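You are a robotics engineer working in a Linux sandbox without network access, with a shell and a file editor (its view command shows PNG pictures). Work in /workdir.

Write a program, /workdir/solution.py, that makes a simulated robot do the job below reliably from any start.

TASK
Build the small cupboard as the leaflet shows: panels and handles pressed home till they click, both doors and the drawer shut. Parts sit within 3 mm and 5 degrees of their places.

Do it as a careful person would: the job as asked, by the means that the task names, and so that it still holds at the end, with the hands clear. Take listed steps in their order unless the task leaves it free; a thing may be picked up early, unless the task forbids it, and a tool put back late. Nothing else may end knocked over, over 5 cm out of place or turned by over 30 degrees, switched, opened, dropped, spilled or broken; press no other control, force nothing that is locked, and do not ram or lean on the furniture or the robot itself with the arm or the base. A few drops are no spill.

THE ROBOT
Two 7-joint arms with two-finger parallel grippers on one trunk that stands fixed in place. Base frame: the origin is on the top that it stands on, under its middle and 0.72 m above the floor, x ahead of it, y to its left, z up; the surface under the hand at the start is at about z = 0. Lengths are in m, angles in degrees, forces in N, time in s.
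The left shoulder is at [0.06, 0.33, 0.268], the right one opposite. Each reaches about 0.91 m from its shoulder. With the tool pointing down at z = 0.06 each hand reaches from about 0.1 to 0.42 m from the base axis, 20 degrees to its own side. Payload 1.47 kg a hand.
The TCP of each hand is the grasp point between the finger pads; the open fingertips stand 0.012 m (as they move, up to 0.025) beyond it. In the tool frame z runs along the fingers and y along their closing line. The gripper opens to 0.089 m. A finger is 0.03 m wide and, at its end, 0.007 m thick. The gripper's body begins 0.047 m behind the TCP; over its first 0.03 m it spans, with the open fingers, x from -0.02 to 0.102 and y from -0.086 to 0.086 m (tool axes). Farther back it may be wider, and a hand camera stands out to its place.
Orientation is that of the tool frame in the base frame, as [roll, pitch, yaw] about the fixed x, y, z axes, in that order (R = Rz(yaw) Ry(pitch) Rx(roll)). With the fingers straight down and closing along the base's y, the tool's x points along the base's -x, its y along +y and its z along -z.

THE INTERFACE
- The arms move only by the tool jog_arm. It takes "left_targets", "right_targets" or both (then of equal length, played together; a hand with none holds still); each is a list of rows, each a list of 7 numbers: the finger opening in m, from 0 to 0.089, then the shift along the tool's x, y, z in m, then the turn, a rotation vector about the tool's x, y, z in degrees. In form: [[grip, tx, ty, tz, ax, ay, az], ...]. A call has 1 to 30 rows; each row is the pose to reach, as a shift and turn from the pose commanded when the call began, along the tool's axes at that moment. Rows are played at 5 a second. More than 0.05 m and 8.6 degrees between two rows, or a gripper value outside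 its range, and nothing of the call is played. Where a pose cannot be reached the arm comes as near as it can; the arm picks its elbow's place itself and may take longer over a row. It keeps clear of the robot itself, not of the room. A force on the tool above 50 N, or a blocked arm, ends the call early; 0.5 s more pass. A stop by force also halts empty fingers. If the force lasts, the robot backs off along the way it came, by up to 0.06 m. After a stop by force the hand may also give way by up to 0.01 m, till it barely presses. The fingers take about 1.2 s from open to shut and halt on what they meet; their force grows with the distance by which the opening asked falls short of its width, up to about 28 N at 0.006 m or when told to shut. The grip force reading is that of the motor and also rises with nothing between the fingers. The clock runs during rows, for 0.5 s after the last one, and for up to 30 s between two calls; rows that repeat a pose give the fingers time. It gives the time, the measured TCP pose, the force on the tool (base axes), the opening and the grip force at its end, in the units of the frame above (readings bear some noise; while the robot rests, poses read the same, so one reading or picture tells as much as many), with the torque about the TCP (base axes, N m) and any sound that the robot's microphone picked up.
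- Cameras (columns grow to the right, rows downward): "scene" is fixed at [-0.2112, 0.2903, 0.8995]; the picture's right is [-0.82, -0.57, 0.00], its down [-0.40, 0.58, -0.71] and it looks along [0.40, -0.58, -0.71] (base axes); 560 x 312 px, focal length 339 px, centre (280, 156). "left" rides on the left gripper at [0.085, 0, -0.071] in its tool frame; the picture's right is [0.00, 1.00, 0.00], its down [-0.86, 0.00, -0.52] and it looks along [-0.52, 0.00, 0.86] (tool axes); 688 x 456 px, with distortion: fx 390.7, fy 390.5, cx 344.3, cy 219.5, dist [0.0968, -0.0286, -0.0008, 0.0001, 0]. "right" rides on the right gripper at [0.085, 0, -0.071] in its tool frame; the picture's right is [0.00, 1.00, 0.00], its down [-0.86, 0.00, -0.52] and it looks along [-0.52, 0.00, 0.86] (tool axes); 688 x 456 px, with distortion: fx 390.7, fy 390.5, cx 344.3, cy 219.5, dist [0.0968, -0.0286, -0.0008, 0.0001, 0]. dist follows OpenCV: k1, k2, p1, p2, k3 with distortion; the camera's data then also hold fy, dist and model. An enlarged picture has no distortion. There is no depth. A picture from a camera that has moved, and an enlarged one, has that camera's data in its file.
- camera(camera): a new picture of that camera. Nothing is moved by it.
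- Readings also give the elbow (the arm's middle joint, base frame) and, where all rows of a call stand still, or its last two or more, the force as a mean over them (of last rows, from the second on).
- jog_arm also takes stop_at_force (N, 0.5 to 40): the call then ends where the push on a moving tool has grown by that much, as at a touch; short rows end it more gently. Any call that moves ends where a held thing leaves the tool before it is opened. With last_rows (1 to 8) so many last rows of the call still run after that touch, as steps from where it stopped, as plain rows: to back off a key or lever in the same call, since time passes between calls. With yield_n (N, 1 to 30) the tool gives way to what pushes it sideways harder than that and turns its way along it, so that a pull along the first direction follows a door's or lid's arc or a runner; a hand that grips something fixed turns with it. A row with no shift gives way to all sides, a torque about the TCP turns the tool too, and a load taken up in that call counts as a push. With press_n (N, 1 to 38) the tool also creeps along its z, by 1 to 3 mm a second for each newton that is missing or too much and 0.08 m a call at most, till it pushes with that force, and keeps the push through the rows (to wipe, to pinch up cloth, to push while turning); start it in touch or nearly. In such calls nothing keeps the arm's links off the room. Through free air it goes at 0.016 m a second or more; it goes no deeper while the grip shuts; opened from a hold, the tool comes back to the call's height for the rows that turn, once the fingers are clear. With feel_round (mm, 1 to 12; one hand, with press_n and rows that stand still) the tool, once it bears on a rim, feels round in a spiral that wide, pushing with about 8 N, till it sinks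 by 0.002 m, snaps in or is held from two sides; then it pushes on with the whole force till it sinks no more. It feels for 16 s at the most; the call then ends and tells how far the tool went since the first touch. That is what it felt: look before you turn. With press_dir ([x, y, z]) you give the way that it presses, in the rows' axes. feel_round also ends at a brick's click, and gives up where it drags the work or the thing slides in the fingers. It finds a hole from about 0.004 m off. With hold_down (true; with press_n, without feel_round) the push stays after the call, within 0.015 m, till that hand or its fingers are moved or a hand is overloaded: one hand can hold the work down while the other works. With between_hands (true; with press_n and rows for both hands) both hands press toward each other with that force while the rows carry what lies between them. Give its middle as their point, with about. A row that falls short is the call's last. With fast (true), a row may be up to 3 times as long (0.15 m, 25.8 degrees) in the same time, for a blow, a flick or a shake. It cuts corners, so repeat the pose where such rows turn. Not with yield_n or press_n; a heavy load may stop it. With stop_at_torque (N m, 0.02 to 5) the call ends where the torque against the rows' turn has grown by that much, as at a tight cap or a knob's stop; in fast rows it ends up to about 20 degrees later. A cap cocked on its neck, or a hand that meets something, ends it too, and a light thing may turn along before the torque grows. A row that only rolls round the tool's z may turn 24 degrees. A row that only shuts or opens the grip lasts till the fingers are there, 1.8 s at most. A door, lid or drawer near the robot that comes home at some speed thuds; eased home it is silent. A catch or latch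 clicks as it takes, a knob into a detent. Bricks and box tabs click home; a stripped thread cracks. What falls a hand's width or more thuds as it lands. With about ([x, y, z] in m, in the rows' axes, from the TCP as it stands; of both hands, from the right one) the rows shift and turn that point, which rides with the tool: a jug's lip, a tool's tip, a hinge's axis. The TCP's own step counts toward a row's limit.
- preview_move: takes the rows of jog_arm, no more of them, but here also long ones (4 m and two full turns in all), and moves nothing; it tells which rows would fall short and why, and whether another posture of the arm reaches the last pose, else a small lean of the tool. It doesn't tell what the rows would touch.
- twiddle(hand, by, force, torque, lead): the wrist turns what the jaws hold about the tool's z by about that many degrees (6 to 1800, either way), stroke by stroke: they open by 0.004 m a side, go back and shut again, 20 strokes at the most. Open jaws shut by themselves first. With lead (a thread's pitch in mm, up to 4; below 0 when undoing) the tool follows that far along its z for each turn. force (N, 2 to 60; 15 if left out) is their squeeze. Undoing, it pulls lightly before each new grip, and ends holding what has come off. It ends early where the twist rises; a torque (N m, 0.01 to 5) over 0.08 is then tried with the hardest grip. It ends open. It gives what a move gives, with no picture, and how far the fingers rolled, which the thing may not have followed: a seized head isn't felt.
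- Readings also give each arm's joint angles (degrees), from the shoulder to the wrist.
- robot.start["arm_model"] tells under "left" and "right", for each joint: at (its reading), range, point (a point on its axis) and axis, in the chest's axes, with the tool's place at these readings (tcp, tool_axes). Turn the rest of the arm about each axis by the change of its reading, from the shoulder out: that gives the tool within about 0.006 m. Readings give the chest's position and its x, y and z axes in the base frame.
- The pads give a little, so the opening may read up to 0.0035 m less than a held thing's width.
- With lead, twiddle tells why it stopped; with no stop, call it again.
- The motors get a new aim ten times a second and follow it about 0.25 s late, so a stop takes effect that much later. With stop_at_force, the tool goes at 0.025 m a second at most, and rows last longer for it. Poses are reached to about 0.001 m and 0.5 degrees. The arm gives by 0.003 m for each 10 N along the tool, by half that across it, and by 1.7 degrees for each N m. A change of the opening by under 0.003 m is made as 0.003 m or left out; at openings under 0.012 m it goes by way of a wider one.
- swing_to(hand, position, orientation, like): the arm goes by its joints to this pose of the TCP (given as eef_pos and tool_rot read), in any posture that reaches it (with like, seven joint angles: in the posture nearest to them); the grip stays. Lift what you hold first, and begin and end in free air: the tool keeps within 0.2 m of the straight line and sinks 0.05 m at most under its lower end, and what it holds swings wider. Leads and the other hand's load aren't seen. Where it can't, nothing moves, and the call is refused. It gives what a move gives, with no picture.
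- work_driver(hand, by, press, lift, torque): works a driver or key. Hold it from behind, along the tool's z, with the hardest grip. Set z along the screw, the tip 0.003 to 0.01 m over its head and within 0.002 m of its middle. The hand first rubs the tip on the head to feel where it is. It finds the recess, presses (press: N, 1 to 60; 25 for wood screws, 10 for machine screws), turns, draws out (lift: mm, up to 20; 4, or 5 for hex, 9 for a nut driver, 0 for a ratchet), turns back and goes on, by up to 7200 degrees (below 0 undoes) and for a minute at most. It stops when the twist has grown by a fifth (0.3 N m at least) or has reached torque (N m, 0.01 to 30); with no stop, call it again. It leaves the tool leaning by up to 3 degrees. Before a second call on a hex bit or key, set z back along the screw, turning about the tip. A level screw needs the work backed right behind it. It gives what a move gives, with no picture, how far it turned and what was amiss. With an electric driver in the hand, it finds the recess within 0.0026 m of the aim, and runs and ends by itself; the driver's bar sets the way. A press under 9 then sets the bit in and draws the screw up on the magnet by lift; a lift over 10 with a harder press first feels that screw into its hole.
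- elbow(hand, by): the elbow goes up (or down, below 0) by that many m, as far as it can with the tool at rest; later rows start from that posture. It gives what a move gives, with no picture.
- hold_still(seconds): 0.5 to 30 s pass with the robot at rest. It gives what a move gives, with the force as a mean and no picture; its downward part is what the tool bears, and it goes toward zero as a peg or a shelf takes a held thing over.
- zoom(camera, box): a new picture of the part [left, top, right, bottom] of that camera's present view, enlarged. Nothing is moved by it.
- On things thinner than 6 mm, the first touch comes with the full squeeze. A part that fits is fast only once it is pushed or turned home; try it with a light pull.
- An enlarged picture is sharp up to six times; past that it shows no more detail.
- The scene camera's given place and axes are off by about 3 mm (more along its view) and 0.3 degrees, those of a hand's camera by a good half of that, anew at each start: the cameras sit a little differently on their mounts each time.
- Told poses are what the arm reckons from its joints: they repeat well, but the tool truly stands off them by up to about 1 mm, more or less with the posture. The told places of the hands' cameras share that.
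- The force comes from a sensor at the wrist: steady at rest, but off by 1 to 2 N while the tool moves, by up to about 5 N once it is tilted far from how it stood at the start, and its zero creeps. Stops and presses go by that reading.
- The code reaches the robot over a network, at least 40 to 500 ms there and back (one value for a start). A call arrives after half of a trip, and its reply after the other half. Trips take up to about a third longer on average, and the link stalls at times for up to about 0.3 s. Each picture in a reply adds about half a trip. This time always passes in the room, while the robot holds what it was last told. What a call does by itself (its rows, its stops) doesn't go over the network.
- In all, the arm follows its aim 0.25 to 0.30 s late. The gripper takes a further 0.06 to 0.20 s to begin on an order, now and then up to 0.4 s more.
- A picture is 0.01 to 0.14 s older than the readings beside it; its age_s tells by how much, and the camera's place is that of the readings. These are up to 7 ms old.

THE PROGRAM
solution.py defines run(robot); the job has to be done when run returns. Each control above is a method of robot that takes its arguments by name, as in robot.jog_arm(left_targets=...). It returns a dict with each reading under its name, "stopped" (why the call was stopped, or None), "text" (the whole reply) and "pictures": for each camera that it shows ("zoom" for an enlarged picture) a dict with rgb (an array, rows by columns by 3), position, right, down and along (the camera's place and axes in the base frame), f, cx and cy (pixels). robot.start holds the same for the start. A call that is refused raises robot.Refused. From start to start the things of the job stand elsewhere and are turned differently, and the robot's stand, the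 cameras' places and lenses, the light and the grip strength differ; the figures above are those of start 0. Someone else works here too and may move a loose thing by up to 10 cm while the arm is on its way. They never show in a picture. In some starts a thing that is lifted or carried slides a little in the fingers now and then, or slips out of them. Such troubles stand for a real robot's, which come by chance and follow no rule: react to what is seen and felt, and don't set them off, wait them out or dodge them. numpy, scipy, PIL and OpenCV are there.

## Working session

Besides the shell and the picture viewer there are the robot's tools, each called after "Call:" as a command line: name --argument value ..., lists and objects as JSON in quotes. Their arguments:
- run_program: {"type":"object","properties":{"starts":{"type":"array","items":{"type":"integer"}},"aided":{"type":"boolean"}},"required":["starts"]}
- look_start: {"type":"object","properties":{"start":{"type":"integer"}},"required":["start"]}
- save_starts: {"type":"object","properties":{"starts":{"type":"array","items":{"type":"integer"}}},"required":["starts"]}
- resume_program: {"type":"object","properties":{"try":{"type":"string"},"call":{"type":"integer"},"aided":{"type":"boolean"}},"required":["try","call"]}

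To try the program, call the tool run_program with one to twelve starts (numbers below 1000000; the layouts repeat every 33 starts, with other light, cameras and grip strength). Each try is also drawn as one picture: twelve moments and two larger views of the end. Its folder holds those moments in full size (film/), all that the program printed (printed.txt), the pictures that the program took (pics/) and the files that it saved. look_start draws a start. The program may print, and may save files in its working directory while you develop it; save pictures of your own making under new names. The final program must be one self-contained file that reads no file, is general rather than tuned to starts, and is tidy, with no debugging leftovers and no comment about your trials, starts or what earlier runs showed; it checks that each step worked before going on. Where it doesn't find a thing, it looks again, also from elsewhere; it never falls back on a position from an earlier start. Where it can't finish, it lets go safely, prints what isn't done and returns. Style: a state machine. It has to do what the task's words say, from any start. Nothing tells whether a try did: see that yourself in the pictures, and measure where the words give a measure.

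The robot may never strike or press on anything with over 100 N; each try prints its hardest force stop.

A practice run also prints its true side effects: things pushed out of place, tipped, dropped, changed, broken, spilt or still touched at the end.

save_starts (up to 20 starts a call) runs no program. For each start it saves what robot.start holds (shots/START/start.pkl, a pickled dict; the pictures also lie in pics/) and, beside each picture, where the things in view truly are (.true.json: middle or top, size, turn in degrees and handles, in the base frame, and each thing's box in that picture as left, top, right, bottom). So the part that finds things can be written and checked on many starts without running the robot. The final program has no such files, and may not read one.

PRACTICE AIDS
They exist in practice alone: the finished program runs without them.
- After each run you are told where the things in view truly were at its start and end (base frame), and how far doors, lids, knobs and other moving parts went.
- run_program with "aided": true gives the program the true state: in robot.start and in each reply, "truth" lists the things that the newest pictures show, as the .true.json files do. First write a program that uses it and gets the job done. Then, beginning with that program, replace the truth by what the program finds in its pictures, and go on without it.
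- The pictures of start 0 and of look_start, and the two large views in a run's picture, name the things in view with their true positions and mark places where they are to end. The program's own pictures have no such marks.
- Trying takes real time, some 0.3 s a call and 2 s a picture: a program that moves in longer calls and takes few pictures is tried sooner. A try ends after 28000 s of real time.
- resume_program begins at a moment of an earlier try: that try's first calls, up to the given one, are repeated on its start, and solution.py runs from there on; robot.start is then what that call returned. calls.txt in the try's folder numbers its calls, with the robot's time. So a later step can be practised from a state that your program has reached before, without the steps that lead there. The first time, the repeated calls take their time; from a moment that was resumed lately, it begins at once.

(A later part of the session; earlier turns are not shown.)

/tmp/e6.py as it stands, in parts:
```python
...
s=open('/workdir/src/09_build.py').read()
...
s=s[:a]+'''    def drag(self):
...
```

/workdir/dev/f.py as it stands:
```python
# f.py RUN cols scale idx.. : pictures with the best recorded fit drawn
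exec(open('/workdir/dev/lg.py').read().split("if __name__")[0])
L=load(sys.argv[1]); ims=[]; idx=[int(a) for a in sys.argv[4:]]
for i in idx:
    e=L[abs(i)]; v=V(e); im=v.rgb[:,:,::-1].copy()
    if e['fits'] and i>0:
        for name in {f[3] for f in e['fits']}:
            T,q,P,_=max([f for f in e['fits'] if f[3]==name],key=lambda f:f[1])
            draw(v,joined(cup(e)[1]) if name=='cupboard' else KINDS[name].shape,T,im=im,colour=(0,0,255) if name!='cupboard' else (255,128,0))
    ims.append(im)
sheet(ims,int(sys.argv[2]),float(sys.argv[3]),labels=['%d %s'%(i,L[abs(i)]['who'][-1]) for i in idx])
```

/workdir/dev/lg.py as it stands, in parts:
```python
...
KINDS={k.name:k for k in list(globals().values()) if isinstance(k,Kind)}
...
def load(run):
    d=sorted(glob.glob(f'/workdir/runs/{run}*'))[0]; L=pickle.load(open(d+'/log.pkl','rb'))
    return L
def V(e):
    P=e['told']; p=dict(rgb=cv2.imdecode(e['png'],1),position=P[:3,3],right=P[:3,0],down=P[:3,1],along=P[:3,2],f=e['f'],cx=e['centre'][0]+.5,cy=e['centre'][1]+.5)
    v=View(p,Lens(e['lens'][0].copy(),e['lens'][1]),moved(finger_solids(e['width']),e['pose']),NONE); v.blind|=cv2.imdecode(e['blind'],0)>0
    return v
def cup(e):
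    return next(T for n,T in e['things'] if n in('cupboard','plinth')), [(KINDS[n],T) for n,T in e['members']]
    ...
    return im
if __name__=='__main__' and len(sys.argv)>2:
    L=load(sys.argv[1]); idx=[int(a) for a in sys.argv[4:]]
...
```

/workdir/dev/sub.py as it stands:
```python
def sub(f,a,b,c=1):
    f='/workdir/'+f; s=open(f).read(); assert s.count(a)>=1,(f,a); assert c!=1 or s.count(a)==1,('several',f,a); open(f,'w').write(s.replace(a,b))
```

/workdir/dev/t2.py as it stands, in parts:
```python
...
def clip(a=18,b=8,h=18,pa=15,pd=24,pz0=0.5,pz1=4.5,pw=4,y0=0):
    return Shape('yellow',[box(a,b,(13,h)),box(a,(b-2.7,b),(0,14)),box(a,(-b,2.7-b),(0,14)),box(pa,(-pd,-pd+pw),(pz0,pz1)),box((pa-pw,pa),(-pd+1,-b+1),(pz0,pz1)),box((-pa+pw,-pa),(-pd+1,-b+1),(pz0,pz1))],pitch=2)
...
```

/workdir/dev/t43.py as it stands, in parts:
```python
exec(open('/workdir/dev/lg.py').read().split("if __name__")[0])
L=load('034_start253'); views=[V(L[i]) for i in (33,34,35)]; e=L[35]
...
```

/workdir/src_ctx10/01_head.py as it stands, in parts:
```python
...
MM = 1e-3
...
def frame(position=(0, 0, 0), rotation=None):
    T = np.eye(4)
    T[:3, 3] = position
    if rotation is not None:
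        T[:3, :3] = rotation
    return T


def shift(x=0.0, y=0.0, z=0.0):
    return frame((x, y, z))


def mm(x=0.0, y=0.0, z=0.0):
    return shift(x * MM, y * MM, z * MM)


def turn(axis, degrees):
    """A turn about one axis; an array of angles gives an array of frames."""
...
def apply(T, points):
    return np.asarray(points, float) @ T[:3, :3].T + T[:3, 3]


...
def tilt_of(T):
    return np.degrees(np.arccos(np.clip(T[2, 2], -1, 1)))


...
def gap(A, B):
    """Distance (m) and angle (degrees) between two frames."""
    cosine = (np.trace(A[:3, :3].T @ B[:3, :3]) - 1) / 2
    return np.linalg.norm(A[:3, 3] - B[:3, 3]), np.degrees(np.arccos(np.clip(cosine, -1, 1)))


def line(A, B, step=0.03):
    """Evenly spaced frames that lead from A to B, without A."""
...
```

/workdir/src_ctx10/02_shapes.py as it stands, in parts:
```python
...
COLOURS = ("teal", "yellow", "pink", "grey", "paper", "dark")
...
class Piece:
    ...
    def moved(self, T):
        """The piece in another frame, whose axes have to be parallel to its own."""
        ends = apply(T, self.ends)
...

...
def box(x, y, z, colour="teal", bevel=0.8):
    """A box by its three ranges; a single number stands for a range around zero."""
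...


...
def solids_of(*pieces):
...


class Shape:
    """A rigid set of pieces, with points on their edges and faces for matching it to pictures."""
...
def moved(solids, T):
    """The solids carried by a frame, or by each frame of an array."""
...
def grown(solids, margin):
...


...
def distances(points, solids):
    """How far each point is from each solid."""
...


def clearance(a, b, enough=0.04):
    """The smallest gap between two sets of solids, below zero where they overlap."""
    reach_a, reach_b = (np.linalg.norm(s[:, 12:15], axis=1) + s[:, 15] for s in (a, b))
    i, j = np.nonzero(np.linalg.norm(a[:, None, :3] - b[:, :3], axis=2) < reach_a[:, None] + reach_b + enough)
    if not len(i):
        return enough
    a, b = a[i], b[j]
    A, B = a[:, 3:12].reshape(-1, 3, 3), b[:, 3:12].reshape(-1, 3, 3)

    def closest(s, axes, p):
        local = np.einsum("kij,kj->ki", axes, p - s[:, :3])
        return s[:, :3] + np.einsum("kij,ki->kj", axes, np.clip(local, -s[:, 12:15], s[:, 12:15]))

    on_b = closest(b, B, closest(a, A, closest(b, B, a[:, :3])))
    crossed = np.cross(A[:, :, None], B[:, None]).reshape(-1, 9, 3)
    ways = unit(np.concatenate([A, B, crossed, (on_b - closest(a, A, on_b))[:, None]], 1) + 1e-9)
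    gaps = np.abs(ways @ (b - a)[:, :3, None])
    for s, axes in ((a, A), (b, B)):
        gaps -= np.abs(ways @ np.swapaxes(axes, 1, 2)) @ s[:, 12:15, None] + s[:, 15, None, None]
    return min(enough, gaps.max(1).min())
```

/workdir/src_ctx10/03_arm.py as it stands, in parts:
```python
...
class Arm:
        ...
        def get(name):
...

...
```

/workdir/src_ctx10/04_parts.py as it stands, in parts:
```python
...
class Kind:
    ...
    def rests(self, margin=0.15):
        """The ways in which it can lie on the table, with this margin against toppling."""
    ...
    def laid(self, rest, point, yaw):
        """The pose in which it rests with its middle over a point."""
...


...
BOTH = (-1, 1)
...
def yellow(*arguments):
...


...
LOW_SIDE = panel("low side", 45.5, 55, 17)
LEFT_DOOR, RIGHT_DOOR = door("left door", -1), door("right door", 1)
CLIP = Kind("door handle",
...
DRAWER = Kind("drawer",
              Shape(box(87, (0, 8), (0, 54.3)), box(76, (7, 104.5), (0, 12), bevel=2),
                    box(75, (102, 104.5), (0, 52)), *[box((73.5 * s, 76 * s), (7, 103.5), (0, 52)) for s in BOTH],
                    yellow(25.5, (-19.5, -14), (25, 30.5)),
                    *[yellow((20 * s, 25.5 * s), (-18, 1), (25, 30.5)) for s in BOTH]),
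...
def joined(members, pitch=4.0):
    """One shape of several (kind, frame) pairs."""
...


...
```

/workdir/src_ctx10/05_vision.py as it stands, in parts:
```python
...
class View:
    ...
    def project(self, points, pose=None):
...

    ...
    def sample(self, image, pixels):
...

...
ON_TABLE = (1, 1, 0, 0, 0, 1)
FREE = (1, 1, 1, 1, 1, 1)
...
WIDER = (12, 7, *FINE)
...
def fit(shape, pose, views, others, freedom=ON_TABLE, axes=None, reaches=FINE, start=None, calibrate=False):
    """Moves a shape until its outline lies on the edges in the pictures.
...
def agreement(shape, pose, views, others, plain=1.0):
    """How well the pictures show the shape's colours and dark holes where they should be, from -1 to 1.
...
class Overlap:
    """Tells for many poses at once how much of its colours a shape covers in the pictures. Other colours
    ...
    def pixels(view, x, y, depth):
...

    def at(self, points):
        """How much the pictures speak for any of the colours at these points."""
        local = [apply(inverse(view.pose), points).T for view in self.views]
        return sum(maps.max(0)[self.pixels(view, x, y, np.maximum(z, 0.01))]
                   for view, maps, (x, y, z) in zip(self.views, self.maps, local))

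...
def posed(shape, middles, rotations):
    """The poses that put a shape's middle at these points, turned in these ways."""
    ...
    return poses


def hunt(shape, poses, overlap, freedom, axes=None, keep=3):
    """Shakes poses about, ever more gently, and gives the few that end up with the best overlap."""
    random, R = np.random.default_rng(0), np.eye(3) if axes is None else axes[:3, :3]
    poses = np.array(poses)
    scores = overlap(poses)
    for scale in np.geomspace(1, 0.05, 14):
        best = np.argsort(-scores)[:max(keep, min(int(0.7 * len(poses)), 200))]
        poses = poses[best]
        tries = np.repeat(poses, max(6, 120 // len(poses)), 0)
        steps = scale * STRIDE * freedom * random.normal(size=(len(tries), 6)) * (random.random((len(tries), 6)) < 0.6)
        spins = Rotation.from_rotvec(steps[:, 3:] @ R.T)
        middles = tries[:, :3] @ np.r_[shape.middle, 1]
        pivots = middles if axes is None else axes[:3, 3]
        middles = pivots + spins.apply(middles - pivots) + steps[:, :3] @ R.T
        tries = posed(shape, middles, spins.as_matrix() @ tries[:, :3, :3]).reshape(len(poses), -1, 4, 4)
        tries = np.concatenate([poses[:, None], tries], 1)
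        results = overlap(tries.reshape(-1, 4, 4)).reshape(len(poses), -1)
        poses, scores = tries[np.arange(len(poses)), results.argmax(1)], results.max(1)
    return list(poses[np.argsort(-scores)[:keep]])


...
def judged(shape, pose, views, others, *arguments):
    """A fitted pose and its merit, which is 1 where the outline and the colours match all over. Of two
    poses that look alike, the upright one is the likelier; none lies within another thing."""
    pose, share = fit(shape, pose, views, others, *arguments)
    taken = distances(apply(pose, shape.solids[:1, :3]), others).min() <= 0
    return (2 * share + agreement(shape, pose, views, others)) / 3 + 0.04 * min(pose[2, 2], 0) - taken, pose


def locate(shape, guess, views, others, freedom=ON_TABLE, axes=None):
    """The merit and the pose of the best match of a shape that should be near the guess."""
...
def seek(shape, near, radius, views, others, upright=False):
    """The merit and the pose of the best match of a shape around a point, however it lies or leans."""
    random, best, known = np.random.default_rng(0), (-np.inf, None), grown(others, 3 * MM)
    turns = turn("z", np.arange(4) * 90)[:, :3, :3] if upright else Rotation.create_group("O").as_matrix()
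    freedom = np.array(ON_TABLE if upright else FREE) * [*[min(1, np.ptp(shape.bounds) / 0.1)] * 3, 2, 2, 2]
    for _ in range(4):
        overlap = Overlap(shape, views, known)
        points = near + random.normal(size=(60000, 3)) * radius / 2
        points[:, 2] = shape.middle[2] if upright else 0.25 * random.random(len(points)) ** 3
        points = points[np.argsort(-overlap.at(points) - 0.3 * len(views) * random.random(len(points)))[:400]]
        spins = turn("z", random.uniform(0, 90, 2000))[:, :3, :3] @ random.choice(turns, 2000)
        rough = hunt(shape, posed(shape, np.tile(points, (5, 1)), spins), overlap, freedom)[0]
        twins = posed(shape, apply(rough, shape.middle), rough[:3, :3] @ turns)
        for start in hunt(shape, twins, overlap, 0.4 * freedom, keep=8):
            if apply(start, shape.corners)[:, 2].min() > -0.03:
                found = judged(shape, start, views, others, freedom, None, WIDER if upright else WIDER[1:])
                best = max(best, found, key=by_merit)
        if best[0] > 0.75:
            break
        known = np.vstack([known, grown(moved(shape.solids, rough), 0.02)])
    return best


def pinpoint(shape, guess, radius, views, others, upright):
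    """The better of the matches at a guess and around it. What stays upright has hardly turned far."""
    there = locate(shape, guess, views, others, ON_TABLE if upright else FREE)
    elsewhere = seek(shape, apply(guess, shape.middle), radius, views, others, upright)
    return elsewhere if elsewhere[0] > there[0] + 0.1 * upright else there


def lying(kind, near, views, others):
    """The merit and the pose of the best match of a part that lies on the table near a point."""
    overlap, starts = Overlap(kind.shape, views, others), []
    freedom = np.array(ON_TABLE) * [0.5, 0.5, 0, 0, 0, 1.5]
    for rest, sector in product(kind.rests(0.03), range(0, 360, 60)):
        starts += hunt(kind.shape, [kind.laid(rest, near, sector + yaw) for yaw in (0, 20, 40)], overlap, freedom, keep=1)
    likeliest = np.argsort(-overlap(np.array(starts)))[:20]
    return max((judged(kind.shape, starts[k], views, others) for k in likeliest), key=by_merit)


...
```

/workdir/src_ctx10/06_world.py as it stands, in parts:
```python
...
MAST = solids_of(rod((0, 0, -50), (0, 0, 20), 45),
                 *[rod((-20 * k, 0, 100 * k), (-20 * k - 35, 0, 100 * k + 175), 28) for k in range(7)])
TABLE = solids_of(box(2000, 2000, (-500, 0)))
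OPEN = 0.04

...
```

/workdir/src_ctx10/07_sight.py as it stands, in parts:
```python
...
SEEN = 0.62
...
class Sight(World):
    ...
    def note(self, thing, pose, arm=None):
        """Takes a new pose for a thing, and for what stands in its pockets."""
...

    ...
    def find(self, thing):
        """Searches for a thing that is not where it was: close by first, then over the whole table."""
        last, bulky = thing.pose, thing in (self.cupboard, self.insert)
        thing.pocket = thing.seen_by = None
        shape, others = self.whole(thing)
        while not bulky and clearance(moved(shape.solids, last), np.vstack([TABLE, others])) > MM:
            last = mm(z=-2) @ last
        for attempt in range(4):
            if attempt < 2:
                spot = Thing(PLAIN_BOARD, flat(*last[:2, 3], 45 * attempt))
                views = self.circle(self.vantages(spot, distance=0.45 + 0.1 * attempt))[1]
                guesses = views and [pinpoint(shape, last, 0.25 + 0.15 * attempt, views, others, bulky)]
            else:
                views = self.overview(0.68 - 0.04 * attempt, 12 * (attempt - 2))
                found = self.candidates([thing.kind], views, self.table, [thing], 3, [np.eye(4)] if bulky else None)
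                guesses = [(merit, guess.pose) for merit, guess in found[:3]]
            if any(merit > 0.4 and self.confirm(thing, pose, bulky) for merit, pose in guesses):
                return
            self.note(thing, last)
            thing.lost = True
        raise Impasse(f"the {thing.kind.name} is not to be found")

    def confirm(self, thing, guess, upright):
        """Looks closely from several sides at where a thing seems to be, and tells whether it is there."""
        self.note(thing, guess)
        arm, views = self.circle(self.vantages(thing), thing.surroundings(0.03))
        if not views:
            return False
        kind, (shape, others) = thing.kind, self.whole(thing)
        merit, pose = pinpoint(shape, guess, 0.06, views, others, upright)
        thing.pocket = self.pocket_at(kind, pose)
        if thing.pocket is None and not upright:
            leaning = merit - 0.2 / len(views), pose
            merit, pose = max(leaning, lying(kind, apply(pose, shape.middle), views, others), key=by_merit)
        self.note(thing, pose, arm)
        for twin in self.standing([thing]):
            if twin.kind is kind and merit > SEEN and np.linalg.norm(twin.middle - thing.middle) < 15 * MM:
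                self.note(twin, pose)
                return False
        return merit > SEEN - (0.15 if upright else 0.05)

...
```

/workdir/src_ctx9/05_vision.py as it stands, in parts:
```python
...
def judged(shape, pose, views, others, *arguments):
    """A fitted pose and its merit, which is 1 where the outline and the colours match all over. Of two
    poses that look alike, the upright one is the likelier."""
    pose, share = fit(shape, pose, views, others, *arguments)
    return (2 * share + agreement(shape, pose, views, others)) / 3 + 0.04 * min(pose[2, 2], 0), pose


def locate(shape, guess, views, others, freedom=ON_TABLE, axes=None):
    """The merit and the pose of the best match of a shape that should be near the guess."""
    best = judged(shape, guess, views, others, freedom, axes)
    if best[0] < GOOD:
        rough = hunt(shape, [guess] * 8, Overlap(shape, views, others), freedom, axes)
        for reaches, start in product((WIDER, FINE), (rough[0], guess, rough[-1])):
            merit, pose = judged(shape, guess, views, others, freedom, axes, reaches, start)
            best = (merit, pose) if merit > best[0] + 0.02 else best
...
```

```bash
cd /workdir; awk '/FAULT .*0.49, /,0' runs/036_start277/out.txt | cut -c1-190 | head -9; awk '/FAULT .*0.47, /,0' runs/036_start280/out.txt | cut -c1-150 | grep -E "seek|cand|confirm|Trouble" | head -32
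```

```text
FAULT ('drop', 0.49, 0.15, -16)
Trouble: dropped on purpose.
  v44 pinpoint door handle [ 17.   27.2 -55.5] [-13.1  30.7 -11.2] q0.20
  v44 seek door handle 303.4 379.3 23.6 y55.6 t90.6 q0.89
  v47 pinpoint door handle [0.6 1.2 0.2] [ 1.8 -0.8  0.4] q0.75
  v47 seek door handle 303.4 377.5 22.9 y-119.3 t89.0 q0.75
  v47 lying door handle 303.0 376.2 18.0 y-179.7 t90.0 q0.54
  confirm door handle True 303.5 378.0 23.0 y165.0 t89.7 False err [-0.  -0.7] -6.0 tilt 90/90
  v48 l observe cupboard [-0.3 -0.2  0. ] [0. 0. 0.] q0.86 err [-0.6 -1.7] 0.3 
Trouble: dropped on purpose.
  v89 seek carrying handle -46.8 -49.3 245.0 y100.2 t90.0 q0.00
  v92 seek carrying handle 14.3 -540.4 124.5 y13.6 t0.0 q0.00
  v98 cand 0.60 carryi 536,863,179t98 | 0.54 carryi 587,866,-120t98 | 0.53 carryi 540,802,2t98 | 0.49 carryi 547,807,0 | 0.49 carryi 547,807,180
  v101 seek carrying handle 525.5 860.9 39.1 y12.3 t66.3 q0.44
  confirm carrying handle False 599.9 888.1 0.0 y118.7 t0.0 False err [ 629.5 -710.1] 1.7 tilt 0/90
  v104 seek carrying handle 573.6 847.9 7.1 y-7.2 t51.8 q0.44
  confirm carrying handle False 573.6 847.9 7.1 y-7.2 t51.8 False err [186.2 587.4] -34.2 tilt 52/90
  v107 seek carrying handle 573.5 844.0 57.1 y-179.5 t135.2 q0.44
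  confirm carrying handle False 535.3 859.9 10.7 y-179.9 t98.1 False err [-258.3  144.2] -26.9 tilt 98/90
  v113 cand 0.62 carryi 529,868,90t98 | 0.58 carryi 538,863,179t98 | 0.51 carryi 543,809,-180 | 0.51 carryi 543,809,0 | 0.47 carryi 576,809,-0
  v116 seek carrying handle 531.8 928.6 20.5 y-171.6 t48.3 q0.45
  confirm carrying handle False 531.8 928.6 20.5 y-171.6 t48.3 False err [-386.9 -601.9] -18.6 tilt 48/90
  v119 seek carrying handle 535.5 843.9 18.5 y-171.9 t34.3 q0.48
  confirm carrying handle False 535.5 843.9 18.5 y-171.9 t34.3 False err [-338.1 -649.6] -18.9 tilt 34/90
  v122 seek carrying handle 537.9 848.4 52.2 y-0.5 t124.0 q0.46
  confirm carrying handle False 533.2 861.8 10.7 y-174.2 t98.1 False err [-340.1  140.3] -21.2 tilt 98/90
Trouble: the carrying handle is not to be found.
  v125 seek carrying handle 288.5 -22.9 33.5 y-152.9 t86.2 q0.87
  v128 seek carrying handle 288.4 -24.3 33.9 y-152.7 t89.4 q0.85
  confirm carrying handle True 288.4 -24.3 33.9 y-152.7 t89.4 False err [0.4 0.1] 0.3 tilt 89/90
Trouble: the carrying handle lay so badly that it had to be laid out anew.
  v133 seek carrying handle 500.4 188.1 8.6 y90.1 t91.4 q0.84
  v136 seek carrying handle 500.3 187.9 11.3 y90.1 t97.7 q0.87
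  confirm carrying handle True 500.1 188.1 10.7 y90.0 t98.1 False err [-0.9  0. ] 0.0 tilt 98/97
Trouble: dropped on purpose.
  v144 seek drawer 606.8 -537.2 10.3 y-38.3 t71.0 q0.71
  v147 seek drawer 607.3 -537.1 10.0 y-38.4 t71.4 q0.76
  confirm drawer True 607.3 -537.1 10.0 y-38.4 t71.4 False err [ 2.2 -0.2] 0.6 tilt 71/111
Trouble: the fingers missed the drawer.
Trouble: the drawer is not where it was.
  v153 seek drawer 597.0 -540.6 7.1 y-53.0 t65.0 q0.75
```

```bash
cd /workdir; python dev/f.py 036_start277 3 0.6 45 46 47; cp dev/m.png dev/m1.png; python dev/f.py 036_start280 3 0.6 87 88 89 90 91 92 126 127 128; python - <<'E'
import cv2,numpy as np
a,b=cv2.imread('/workdir/dev/m1.png'),cv2.imread('/workdir/dev/m.png'); w=min(a.shape[1],b.shape[1]); cv2.imwrite('/workdir/dev/m.png',np.vstack([a[:,:w],b[:,:w]]))
E
```

```text
(no output)
```

View /workdir/dev/m.png

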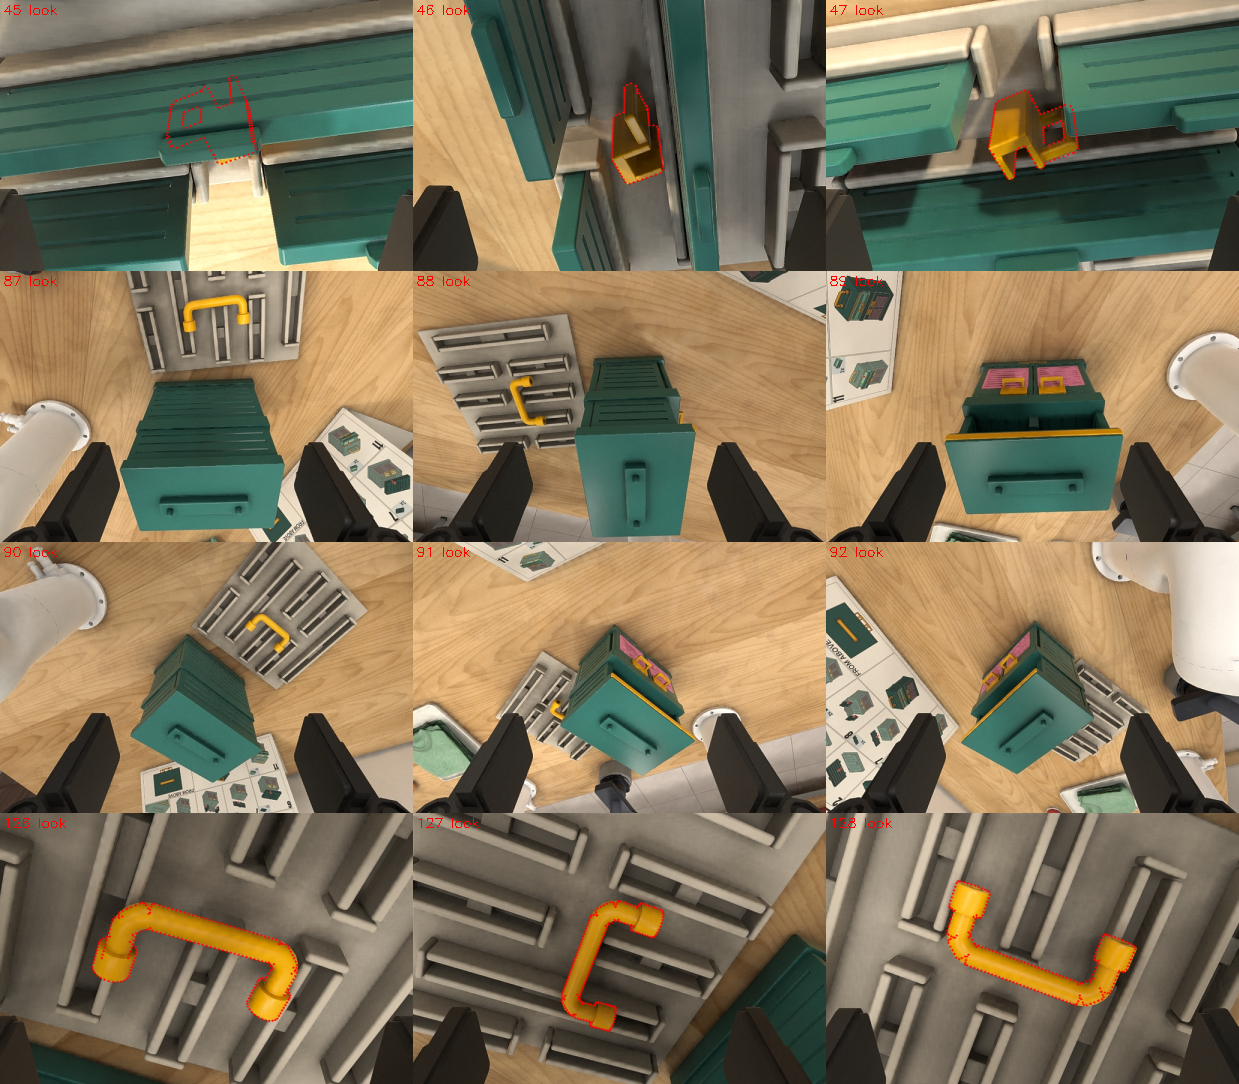

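```bash
cd /workdir; cat > dev/sgather.py <<'E'
# sgather.py : collects all logged searches into dev/searches/*.pkl
exec(open('/workdir/dev/lg.py').read().split("if __name__")[0])
import os; os.makedirs('/workdir/dev/searches',exist_ok=True)
KEY={'cupboard':'plinth','left door':'left pink','right door':'right pink'}
for d in sorted(glob.glob('/workdir/runs/0*')):
    name=d.split('/')[-1]
    if int(name[:3])<int(sys.argv[1]) or not os.path.exists(d+'/log.pkl'): continue
    L=pickle.load(open(d+'/log.pkl','rb')); i=0; n=0
    while i<len(L):
        e=L[i]; j=i+1
        if e['who'][0] in('find','confirm') and e['fits']:
            while j<len(L) and L[j]['who']==e['who'] and L[j]['fits'] and np.allclose(L[j]['fits'][0][2],e['fits'][0][2]) and L[j]['fits'][0][1]==e['fits'][0][1]: j+=1
            kind=e['fits'][0][3]; tr={}
            for x in L[i:j+7]:
                for t in x['truth'] or []:
                    if KEY.get(kind,kind) in t['name']: tr[tuple(t['centre'])]=t
            if e['truth']: pickle.dump(dict(views=L[i:j],kind=kind,truth=list(tr.values()),stage=e['who'][0]),open('/workdir/dev/searches/%s_%03d.pkl'%(name.replace('_start','_'),i),'wb')); n+=1
        i=j
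    if n: print(name,n,end='; ')
E
python -W ignore dev/sgather.py 28; du -sh dev/searches; python - <<'E'
import pickle,glob,collections
print(collections.Counter((d['kind'],d['stage']) for d in (pickle.load(open(f,'rb')) for f in glob.glob('/workdir/dev/searches/*'))))
d=pickle.load(open(sorted(glob.glob('/workdir/dev/searches/*'))[-1],'rb')); print([t['name'] for t in d['views'][0]['truth']], d['truth'])
E
```

```text
028_start102 2; 028_start115 4; 028_start118 8; 028_start137 2; 029_start165 4; 029_start169 4; 029_start171 2; 029_start174 4; 029_start175 2; 029_start176 2; 030_start177 23; 030_start179 8; 030_start180 2; 030_start182 6; 031_start180 2; 032_start182 2; 033_start201 2; 033_start217 10; 033_start220 22; 033_start228 22; 034_start253 8; 034_start255 22; 034_start259 2; 034_start262 4; 035_start255 4; 036_start264 8; 036_start267 2; 036_start269 10; 036_start272 20; 036_start274 8; 036_start276 4; 036_start277 4; 036_start280 34; 036_start282 8; 036_start284 2; 036_start285 10; 036_start288 4; 378M	dev/searches
Counter({('cupboard', 'find'): 35, ('cupboard', 'confirm'): 33, ('shelf', 'find'): 23, ('shelf', 'confirm'): 23, ('door handle', 'find'): 19, ('door handle', 'confirm'): 19, ('right door', 'confirm'): 14, ('tall back', 'confirm'): 9, ('tall back', 'find'): 9, ('carrying handle', 'confirm'): 9, ('left door', 'confirm'): 9, ('left door', 'find'): 9, ('low side', 'confirm'): 8, ('tall side', 'confirm'): 8, ('right door', 'find'): 8, ('low side', 'find'): 8, ('tall side', 'find'): 8, ('insert', 'confirm'): 6, ('drawer', 'find'): 6, ('drawer', 'confirm'): 6, ('carrying handle', 'find'): 5, ('low back', 'confirm'): 4, ('low back', 'find'): 4, ('insert', 'find'): 3, ('top', 'find'): 1, ('top', 'confirm'): 1})
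['small cupboard plinth', 'left small pink door', 'right small pink door', 'small drawer', 'tall back panel', 'tall side panel', 'tall side panel', 'door handle', 'door handle', 'small cupboard shelf', 'low back panel', 'low side panel', 'low side panel', 'small cupboard top', 'carrying handle', 'packing insert'] [{'name': 'small cupboard shelf', 'centre': [0.244, -0.104, 0.022], 'size': [0.18, 0.12, 0.03], 'yaw': -157.0, 'tilt': 4, 'foot_top_z': [0.0, 0.044]}]
```

```bash
cd /workdir; cat > dev/sbench.py <<'E'
# sbench.py STAGE PART NPARTS [pattern] : the search on logged pictures, against the truth
exec(open('/workdir/dev/lg.py').read().split("if __name__")[0])
import os
def case(f):
    d=pickle.load(open(f,'rb')); e=d['views'][0]; kind=KINDS.get(d['kind']); guess=e['fits'][0][2]
    if d['kind'] in('cupboard','insert'): return None
    th=[(n,T) for n,T in e['things']]; k=min([i for i,(n,T) in enumerate(th) if n==d['kind']],key=lambda i:np.linalg.norm((th[i][1]-guess)[:2,3])); th.pop(k)
    others=np.vstack([MAST]+[moved((joined(cup(e)[1]) if n=='cupboard' else KINDS[n].shape).solids,T) for n,T in th])
    known=[apply(T,kind.shape.middle) for n,T in th if n==d['kind']]+[apply(cup(e)[0]@T,kind.shape.middle) for k,T in cup(e)[1] if k is kind]
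    truth=[t for t in d['truth'] if all(np.linalg.norm(p-t['centre'])>.015 for p in known)]
    return kind,guess,[V(x) for x in d['views']],others,truth
if __name__=='__main__' and len(sys.argv)>3:
  stage=sys.argv[1]; fs=[f for f in sorted(glob.glob('/workdir/dev/searches/*%s*'%''.join(sys.argv[4:5]))) if pickle.load(open(f,'rb'))['stage']==stage]; ok=n=0; t0=time.time()
  for f in fs[int(sys.argv[2])::int(sys.argv[3])]:
    c=case(f)
    if c is None or not c[4]: continue
    kind,guess,views,others,truth=c; shape=kind.shape; t=time.time()
    if stage=='confirm' and min(np.linalg.norm(apply(guess,shape.middle)-x['centre']) for x in truth)>.05: truth=[]
    merit,pose=pinpoint(shape,guess,.25 if stage=='find' else .06,views,others,False)
    if stage=='confirm': merit,pose=max((merit-.2/len(views),pose),lying(kind,apply(pose,shape.middle),views,others),key=by_merit)
    mid=apply(pose,shape.middle) if pose is not None else np.ones(3); x=min(truth,key=lambda x:np.linalg.norm(mid-x['centre']),default=None)
    if x is None: good=merit<.57; err=dt=0
    else:
        err=np.linalg.norm(mid-x['centre']); dt=abs(tilt_of(pose)-x['tilt']); good=(err<.03 and merit>.4) if stage=='find' else (err<.008 and dt<9 and merit>.57)
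    n+=1; ok+=good
    print('%s %s %-15s q%.2f err%3.0f dt%3.0f %s %.0fs'%('ok ' if good else 'BAD',f.split('/')[-1][:-4],kind.name,merit,err*1000,dt,'' if x else 'absent',time.time()-t),flush=True)
  print('TOTAL',ok,n,'%.0fs'%(time.time()-t0))
E
cat > dev/sb.sh <<'E'
#!/bin/bash
# sb.sh STAGE [pattern]
export OMP_NUM_THREADS=1 OPENBLAS_NUM_THREADS=1; cd /workdir
python -W ignore dev/sbench.py $1 0 2 $2 > /tmp/sa.txt 2>&1 & python -W ignore dev/sbench.py $1 1 2 $2 > /tmp/sb.txt 2>&1; wait; sort -k2 /tmp/sa.txt /tmp/sb.txt > /tmp/s_$1.txt; grep -v "^ok" /tmp/s_$1.txt
E
chmod +x dev/sb.sh; time dev/sb.sh find; cp /tmp/s_find.txt /tmp/s_find0.txt
```

```text
BAD 036_269_030 door handle     q0.71 err309 dt 62  6s
BAD 036_269_039 door handle     q1.00 err603 dt 83  2s
BAD 036_269_054 door handle     q0.83 err240 dt 39  2s
BAD 036_280_087 carrying handle q0.00 err374 dt  0  2s
BAD 036_280_090 carrying handle q0.00 err342 dt 62  3s
BAD 036_280_160 drawer          q0.89 err475 dt 30  3s
BAD 036_288_048 shelf           q0.63 err165 dt141  5s
TOTAL 37 40 119s
TOTAL 39 43 161s
real	2m42.922s
user	4m26.926s
sys	0m3.351s
```

```bash
cd /workdir; time dev/sb.sh confirm; cp /tmp/s_confirm.txt /tmp/s_confirm0.txt; awk '$4+0<0.75 || 1 {print}' /tmp/s_confirm0.txt | grep -E "q0\.[0-6]" | grep ^ok
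```

```text
BAD 028_115_044 door handle     q0.61 err  0 dt  0 absent 14s
BAD 029_165_055 shelf           q0.81 err  9 dt180  8s
BAD 030_177_117 door handle     q0.76 err 11 dt 93  7s
BAD 036_267_035 door handle     q0.63 err  9 dt 80  6s
BAD 036_269_033 door handle     q0.59 err  0 dt  0 absent 15s
BAD 036_280_145 drawer          q0.70 err  2 dt 40  10s
BAD 036_280_154 drawer          q0.68 err  1 dt 52  9s
BAD 036_280_163 drawer          q0.81 err  0 dt  0 absent 10s
BAD 036_288_051 shelf           q0.66 err  0 dt  0 absent 12s
TOTAL 36 41 292s
TOTAL 42 46 340s
ok  034_253_036 door handle     q0.46 err  0 dt  0 absent 9s
ok  036_269_042 door handle     q0.44 err  0 dt  0 absent 15s
ok  036_269_056 door handle     q0.49 err  0 dt  0 absent 6s
ok  036_277_045 door handle     q0.68 err  1 dt  0  8s
ok  036_280_099 carrying handle q0.39 err  0 dt  0 absent 10s
ok  036_280_102 carrying handle q0.37 err  0 dt  0 absent 6s
ok  036_280_105 carrying handle q0.45 err  0 dt  0 absent 8s
ok  036_280_114 carrying handle q0.39 err  0 dt  0 absent 9s
ok  036_280_117 carrying handle q0.42 err  0 dt  0 absent 9s
ok  036_280_120 carrying handle q0.40 err  0 dt  0 absent 8s
real	5m41.929s
user	10m4.265s
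sys	0m3.798s
```

```bash
cd /workdir; diff -rq src src_ctx10; python dev/f.py 029_start165 3 0.55 55 56 57; cp dev/m.png dev/m1.png; python dev/f.py 030_start177 3 0.55 117 118 119; cp dev/m.png dev/m2.png; python dev/f.py 036_start267 3 0.55 35 36 37; python - <<'E'
import cv2,numpy as np
I=[cv2.imread('/workdir/dev/%s.png'%n) for n in('m1','m2','m')]; w=min(a.shape[1] for a in I); cv2.imwrite('/workdir/dev/m.png',np.vstack([a[:,:w] for a in I]))
E
```

```text
(no output)
```

View /workdir/dev/m.png

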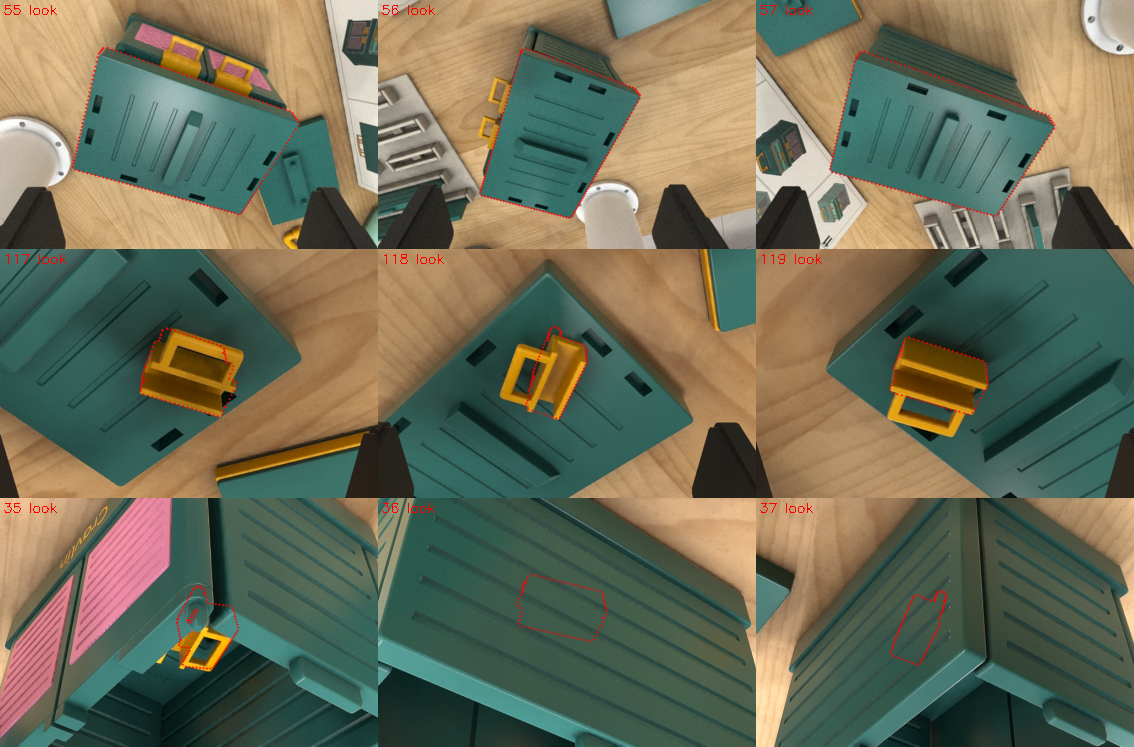

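```bash
cd /workdir; cat > dev/t47.py <<'E'
exec(open('/workdir/dev/sbench.py').read().split("if __name__=='__main__' and len(sys.argv)>3")[0])
L=load('036_start280'); views=[V(L[i]) for i in (145,146,147)]
T=max(L[147]['fits'],key=lambda f:f[1])[0]
F=T@mm(z=27)@turn('y',180)@mm(z=-27)
def model(x0,x1,h,y1):
    return Shape(box(87, (0, 8), (0, 54.3)), box(76, (7, 104.5), (h, h+4), bevel=1.5),*[box((x0*s,x1*s),(7,y1),(0,h+1)) for s in BOTH],
                    box(75, (102, 104.5), (h, 52)), *[box((73.5 * s, 76 * s), (7, 103.5), (h, 52)) for s in BOTH],
                    yellow(25.5, (-19.5, -14), (25, 30.5)),*[yellow((20 * s, 25.5 * s), (-18, 1), (25, 30.5)) for s in BOTH])
S=model(60,68,9,102)
q,F=judged(S,F,views,NONE,FREE,None,WIDER); print(q,tilt_of(F))
ims=[]
def rect(v,P,xr,yr,k=5):
    x,y=np.meshgrid(np.arange(xr[0],xr[1],1/k),np.arange(yr[1],yr[0],-1/k)); pts=apply(P,np.dstack([x,y,0*x])*MM)
    im=v.sample(v.rgb,v.project(pts))[:,:,::-1].copy()
    for a in range(xr[0],xr[1],10): cv2.line(im,((a-xr[0])*k,0),((a-xr[0])*k,12),(0,0,255)); cv2.putText(im,str(a),((a-xr[0])*k,24),0,.35,(0,0,255))
    for a in range(yr[0],yr[1],10): cv2.line(im,(0,(yr[1]-a)*k),(12,(yr[1]-a)*k),(0,0,255)); cv2.putText(im,str(a),(14,(yr[1]-a)*k),0,.35,(0,0,255))
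    return im
a=rect(views[1],F,(-100,100),(-10,120)); b=rect(views[0],F@mm(y=104.5)@turn('x',90),(-100,100),(-20,70))
cv2.imwrite('/workdir/dev/m.png',np.vstack([a,b]))
E
python -W ignore dev/t47.py
```

```text
Traceback (most recent call last):
  File "/workdir/dev/t47.py", line 10, in <module>
    q,F=judged(S,F,views,NONE,FREE,None,WIDER); print(q,tilt_of(F))
        ~~~~~~^^^^^^^^^^^^^^^^^^^^^^^^^^^^^^^^
  File "<string>", line 307, in judged
ValueError: zero-size array to reduction operation minimum which has no identity
```

View /workdir/dev/m.png

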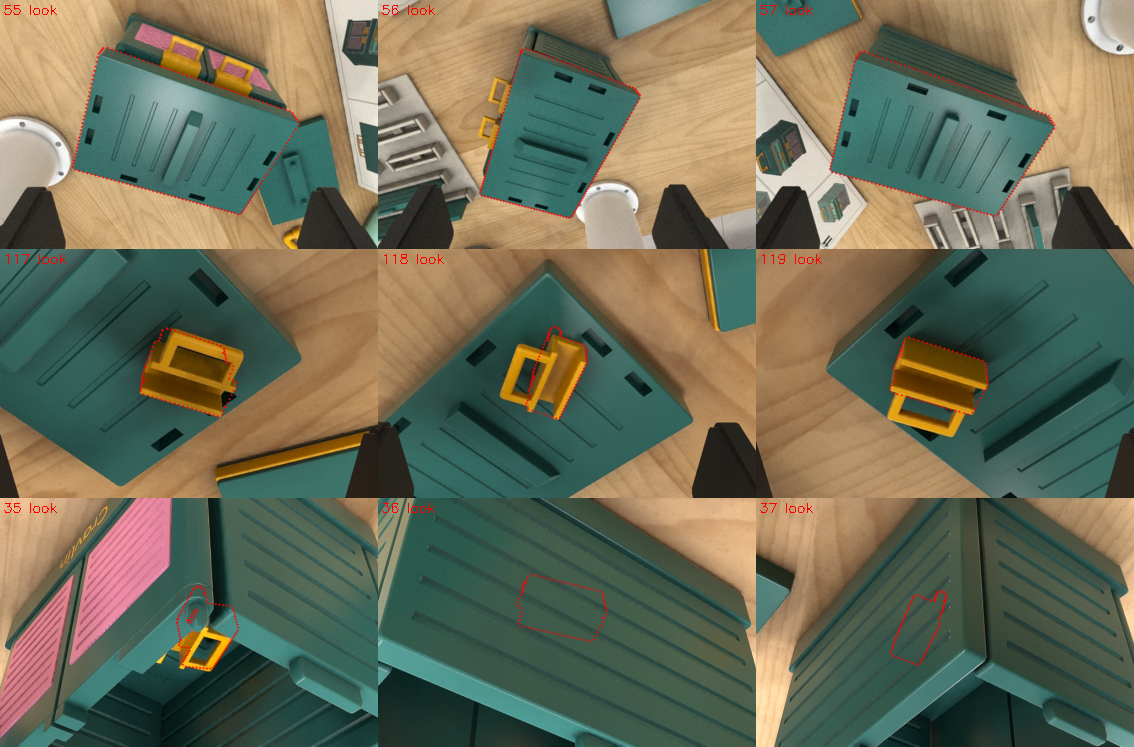

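```bash
cd /workdir; sed -i 's/views,NONE,FREE/views,MAST,FREE/' dev/t47.py; python -W ignore dev/t47.py
```

```text
0.8124536617275192 110.08009909188297
```

View /workdir/dev/m.png

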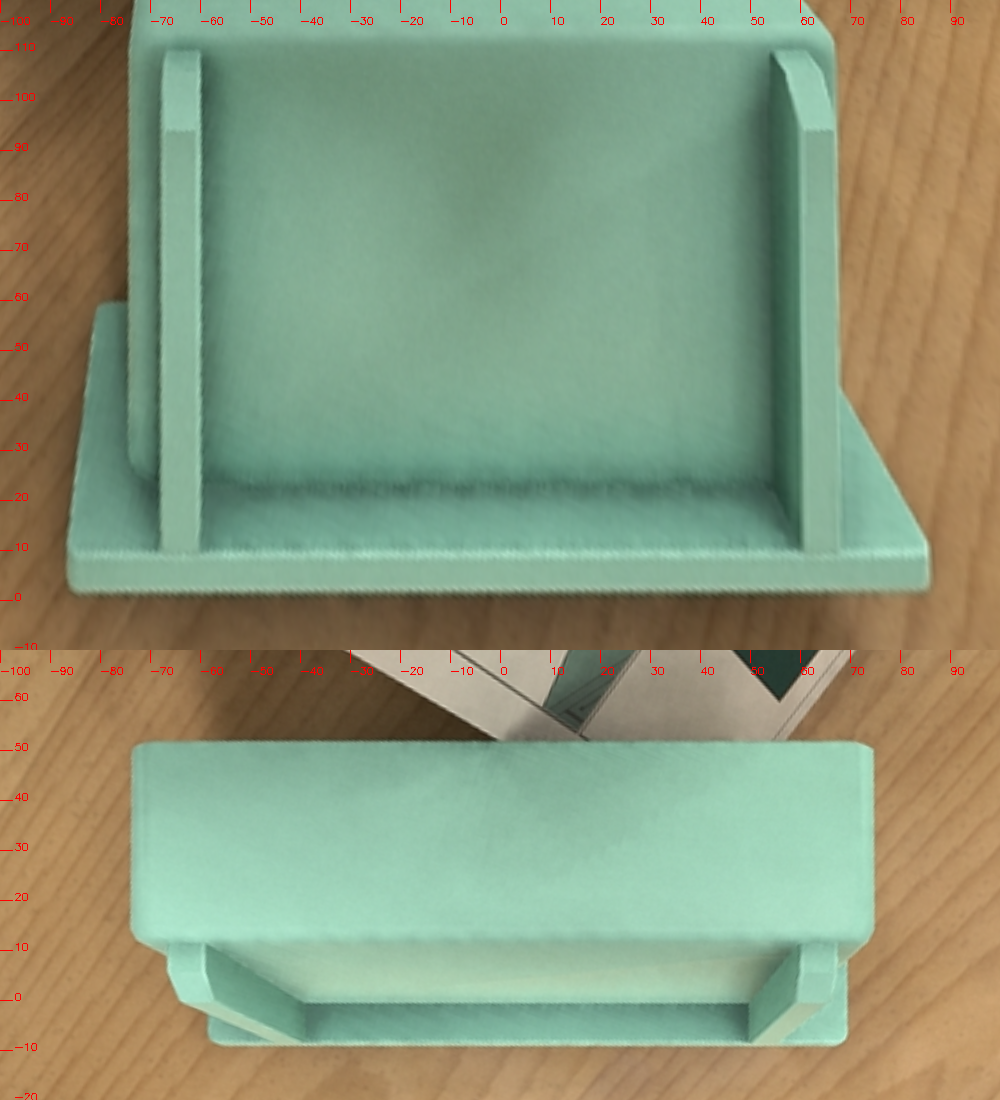

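```bash
cd /workdir; cat > /tmp/e1.py <<'E'
exec(open('/workdir/dev/sub.py').read())
sub('src/04_parts.py','''              Shape(box(87, (0, 8), (0, 54.3)), box(76, (7, 104.5), (0, 12), bevel=2),
                    box(75, (102, 104.5), (0, 52)), *[box((73.5 * s, 76 * s), (7, 103.5), (0, 52)) for s in BOTH],
''','''              Shape(box(87, (0, 8), (0, 54.3)), box(75.5, (7, 104.5), (12, 16), bevel=2),
                    box(75, (102, 104.5), (13, 52)), *[box((73.5 * s, 76 * s), (7, 103.5), (13, 52)) for s in BOTH],
                    *[box((60 * s, 68 * s), (7, 98), (0, 13)) for s in BOTH],
''')
sub('src/02_shapes.py','''    return min(enough, gaps.max(1).min())
''','''    return min(enough, gaps.max(1).min())


TABLE = solids_of(box(2000, 2000, (-500, 0)))


def settled(shape, pose, others):
    """The pose let down till the shape touches the table or one of the other solids."""
    while (room := clearance(moved(shape.solids, pose), np.vstack([TABLE, others]))) > 0.3 * MM:
        pose = shift(z=-room) @ pose
    return pose
''')
sub('src/06_world.py','''TABLE = solids_of(box(2000, 2000, (-500, 0)))
''','')
sub('src/05_vision.py','''        return sum(maps.max(0)[self.pixels(view, x, y, np.maximum(z, 0.01))]
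''','''        return sum(maps.max(0, initial=-0.5)[self.pixels(view, x, y, np.maximum(z, 0.01))]
''')
sub('src/05_vision.py','''        tries = posed(shape, middles, spins.as_matrix() @ tries[:, :3, :3]).reshape(len(poses), -1, 4, 4)
        tries = np.concatenate([poses[:, None], tries], 1)
''','''        tries = posed(shape, middles, spins.as_matrix() @ tries[:, :3, :3])
        tries[:, 2, 3] = np.maximum(tries[:, 2, 3], -3 * MM - np.min(tries[:, 2, :3] @ shape.extent.T, 1))
        tries = np.concatenate([poses[:, None], tries.reshape(len(poses), -1, 4, 4)], 1)
''')
sub('src/05_vision.py','''    """Shakes poses about, ever more gently, and gives the few that end up with the best overlap."""''',
'''    """Shakes poses about above the table, ever more gently, and gives the few that end up with the best overlap."""''')
sub('src/05_vision.py','''    poses that look alike, the upright one is the likelier; none lies within another thing."""
    pose, share = fit(shape, pose, views, others, *arguments)
    taken = distances(apply(pose, shape.solids[:1, :3]), others).min() <= 0
    return (2 * share + agreement(shape, pose, views, others)) / 3 + 0.04 * min(pose[2, 2], 0) - taken, pose
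''','''    poses that look alike, the upright one is the likelier."""
    pose, share = fit(shape, pose, views, others, *arguments)
    return (2 * share + agreement(shape, pose, views, others)) / 3 + 0.04 * min(pose[2, 2], 0), pose


def doubted(shape, merit, pose, others):
    """The merit of a loose part's pose, less what it floats or reaches into anything but the insert's pockets."""
    solids, hard = moved(shape.solids, pose), np.vstack([TABLE, others[others[:, 16] != COLOURS.index("grey")]])
    sunk, afloat = -clearance(solids, hard), min(clearance(solids, np.vstack([TABLE, others])), 0.012)
    buried = distances(solids[:1, :3], hard).min() <= 0
    return merit - 25 * np.clip(max(sunk, afloat) - 4 * MM, 0, 0.02) - buried, pose
''')
sub('src/05_vision.py','''    random, best, known = np.random.default_rng(0), (-np.inf, None), grown(others, 3 * MM)''',
'''    random, best, known = np.random.default_rng(0), (-np.inf, frame(near)), grown(others, 3 * MM)''')
sub('src/05_vision.py','''        points = points[np.argsort(-overlap.at(points) - 0.3 * len(views) * random.random(len(points)))[:400]]
        spins = turn("z", random.uniform(0, 90, 2000))[:, :3, :3] @ random.choice(turns, 2000)
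        rough = hunt(shape, posed(shape, np.tile(points, (5, 1)), spins), overlap, freedom)[0]
        twins = posed(shape, apply(rough, shape.middle), rough[:3, :3] @ turns)
        for start in hunt(shape, twins, overlap, 0.4 * freedom, keep=8):
            if apply(start, shape.corners)[:, 2].min() > -0.03:
                found = judged(shape, start, views, others, freedom, None, WIDER if upright else WIDER[1:])
                best = max(best, found, key=by_merit)
''','''        signs = np.maximum(overlap.at(points), 0) ** 3
        if not signs.any():
            break
        spins = turn("z", random.uniform(0, 90, 2000))[:, :3, :3] @ random.choice(turns, 2000)
        rough = hunt(shape, posed(shape, random.choice(points, 2000, p=signs / signs.sum()), spins), overlap, freedom)[0]
        twins = posed(shape, apply(rough, shape.middle), rough[:3, :3] @ turns)
        for start in hunt(shape, twins, overlap, 0.4 * freedom, keep=8):
            found = judged(shape, start, views, others, freedom, None, WIDER if upright else WIDER[1:])
            best = max(best, found if upright else doubted(shape, *found, others), key=by_merit)
''')
sub('src/05_vision.py','''    there = locate(shape, guess, views, others, ON_TABLE if upright else FREE)
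''','''    there = locate(shape, guess, views, others, ON_TABLE if upright else FREE)
    there = there if upright else doubted(shape, *there, others)
''')
sub('src/05_vision.py','''    """The merit and the pose of the best match of a part that lies on the table near a point."""
    overlap, starts = Overlap(kind.shape, views, others), []
    freedom = np.array(ON_TABLE) * [0.5, 0.5, 0, 0, 0, 1.5]
    for rest, sector in product(kind.rests(0.03), range(0, 360, 60)):
        starts += hunt(kind.shape, [kind.laid(rest, near, sector + yaw) for yaw in (0, 20, 40)], overlap, freedom, keep=1)
    likeliest = np.argsort(-overlap(np.array(starts)))[:20]
    return max((judged(kind.shape, starts[k], views, others) for k in likeliest), key=by_merit)
''','''    """The merit and the pose of the best match of a part that lies level near a point, on the table or on a thing."""
    shape, starts = kind.shape, []
    overlap, freedom = Overlap(shape, views, others), np.array(ON_TABLE) * [0.5, 0.5, 0, 0, 0, 1.5]
    for rest, sector in product(kind.rests(0.03), range(0, 360, 60)):
        poses = [kind.laid(rest, near, sector + yaw) for yaw in (0, 20, 40)]
        poses += [settled(shape, shift(z=max(near[2], 0) + 0.01) @ pose, others) for pose in poses]
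        starts += hunt(shape, poses, overlap, freedom, keep=1)
    likeliest = np.argsort(-overlap(np.array(starts)))[:20]
    return max((doubted(shape, *judged(shape, starts[k], views, others), others) for k in likeliest), key=by_merit)
''')
sub('src/07_sight.py','''        while not bulky and clearance(moved(shape.solids, last), np.vstack([TABLE, others])) > MM:
            last = mm(z=-2) @ last
''','''        last = settled(shape, last, others)
''')
sub('src/07_sight.py','''                guesses = [(merit, guess.pose) for merit, guess in found[:3]]
''','''                guesses = [(merit - 0.3 * gap(guess.pose, last)[0], guess.pose) for merit, guess in found[:4]]
''')
sub('src/07_sight.py','''            if twin.kind is kind and merit > SEEN and np.linalg.norm(twin.middle - thing.middle) < 15 * MM:
                self.note(twin, pose)
                return False
''','''            if twin.kind is kind and np.linalg.norm(twin.middle - thing.middle) < 15 * MM:
                return False
''')
E
python /tmp/e1.py; grep -n "def _hunt\|import\|exec" dev/dv.py | head -5; time dev/sb.sh find
```

```text
1:import sys,pickle,glob,json,time; sys.path.insert(0,'/workdir/dev')
2:for f in sorted(glob.glob('/workdir/src/[0-9]*.py')): exec(open(f).read())
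3:from mont import mont
BAD 036_269_039 door handle     q0.79 err597 dt 32  3s
BAD 036_269_054 door handle     q0.66 err252 dt144  5s
BAD 036_276_020 tall back       q0.62 err420 dt 50  9s
BAD 036_280_090 carrying handle q0.21 err 46 dt 30  6s
BAD 036_280_160 drawer          q0.48 err893 dt 52  9s
TOTAL 37 40 149s
TOTAL 41 43 183s
real	3m4.224s
user	5m12.254s
sys	0m3.967s
```

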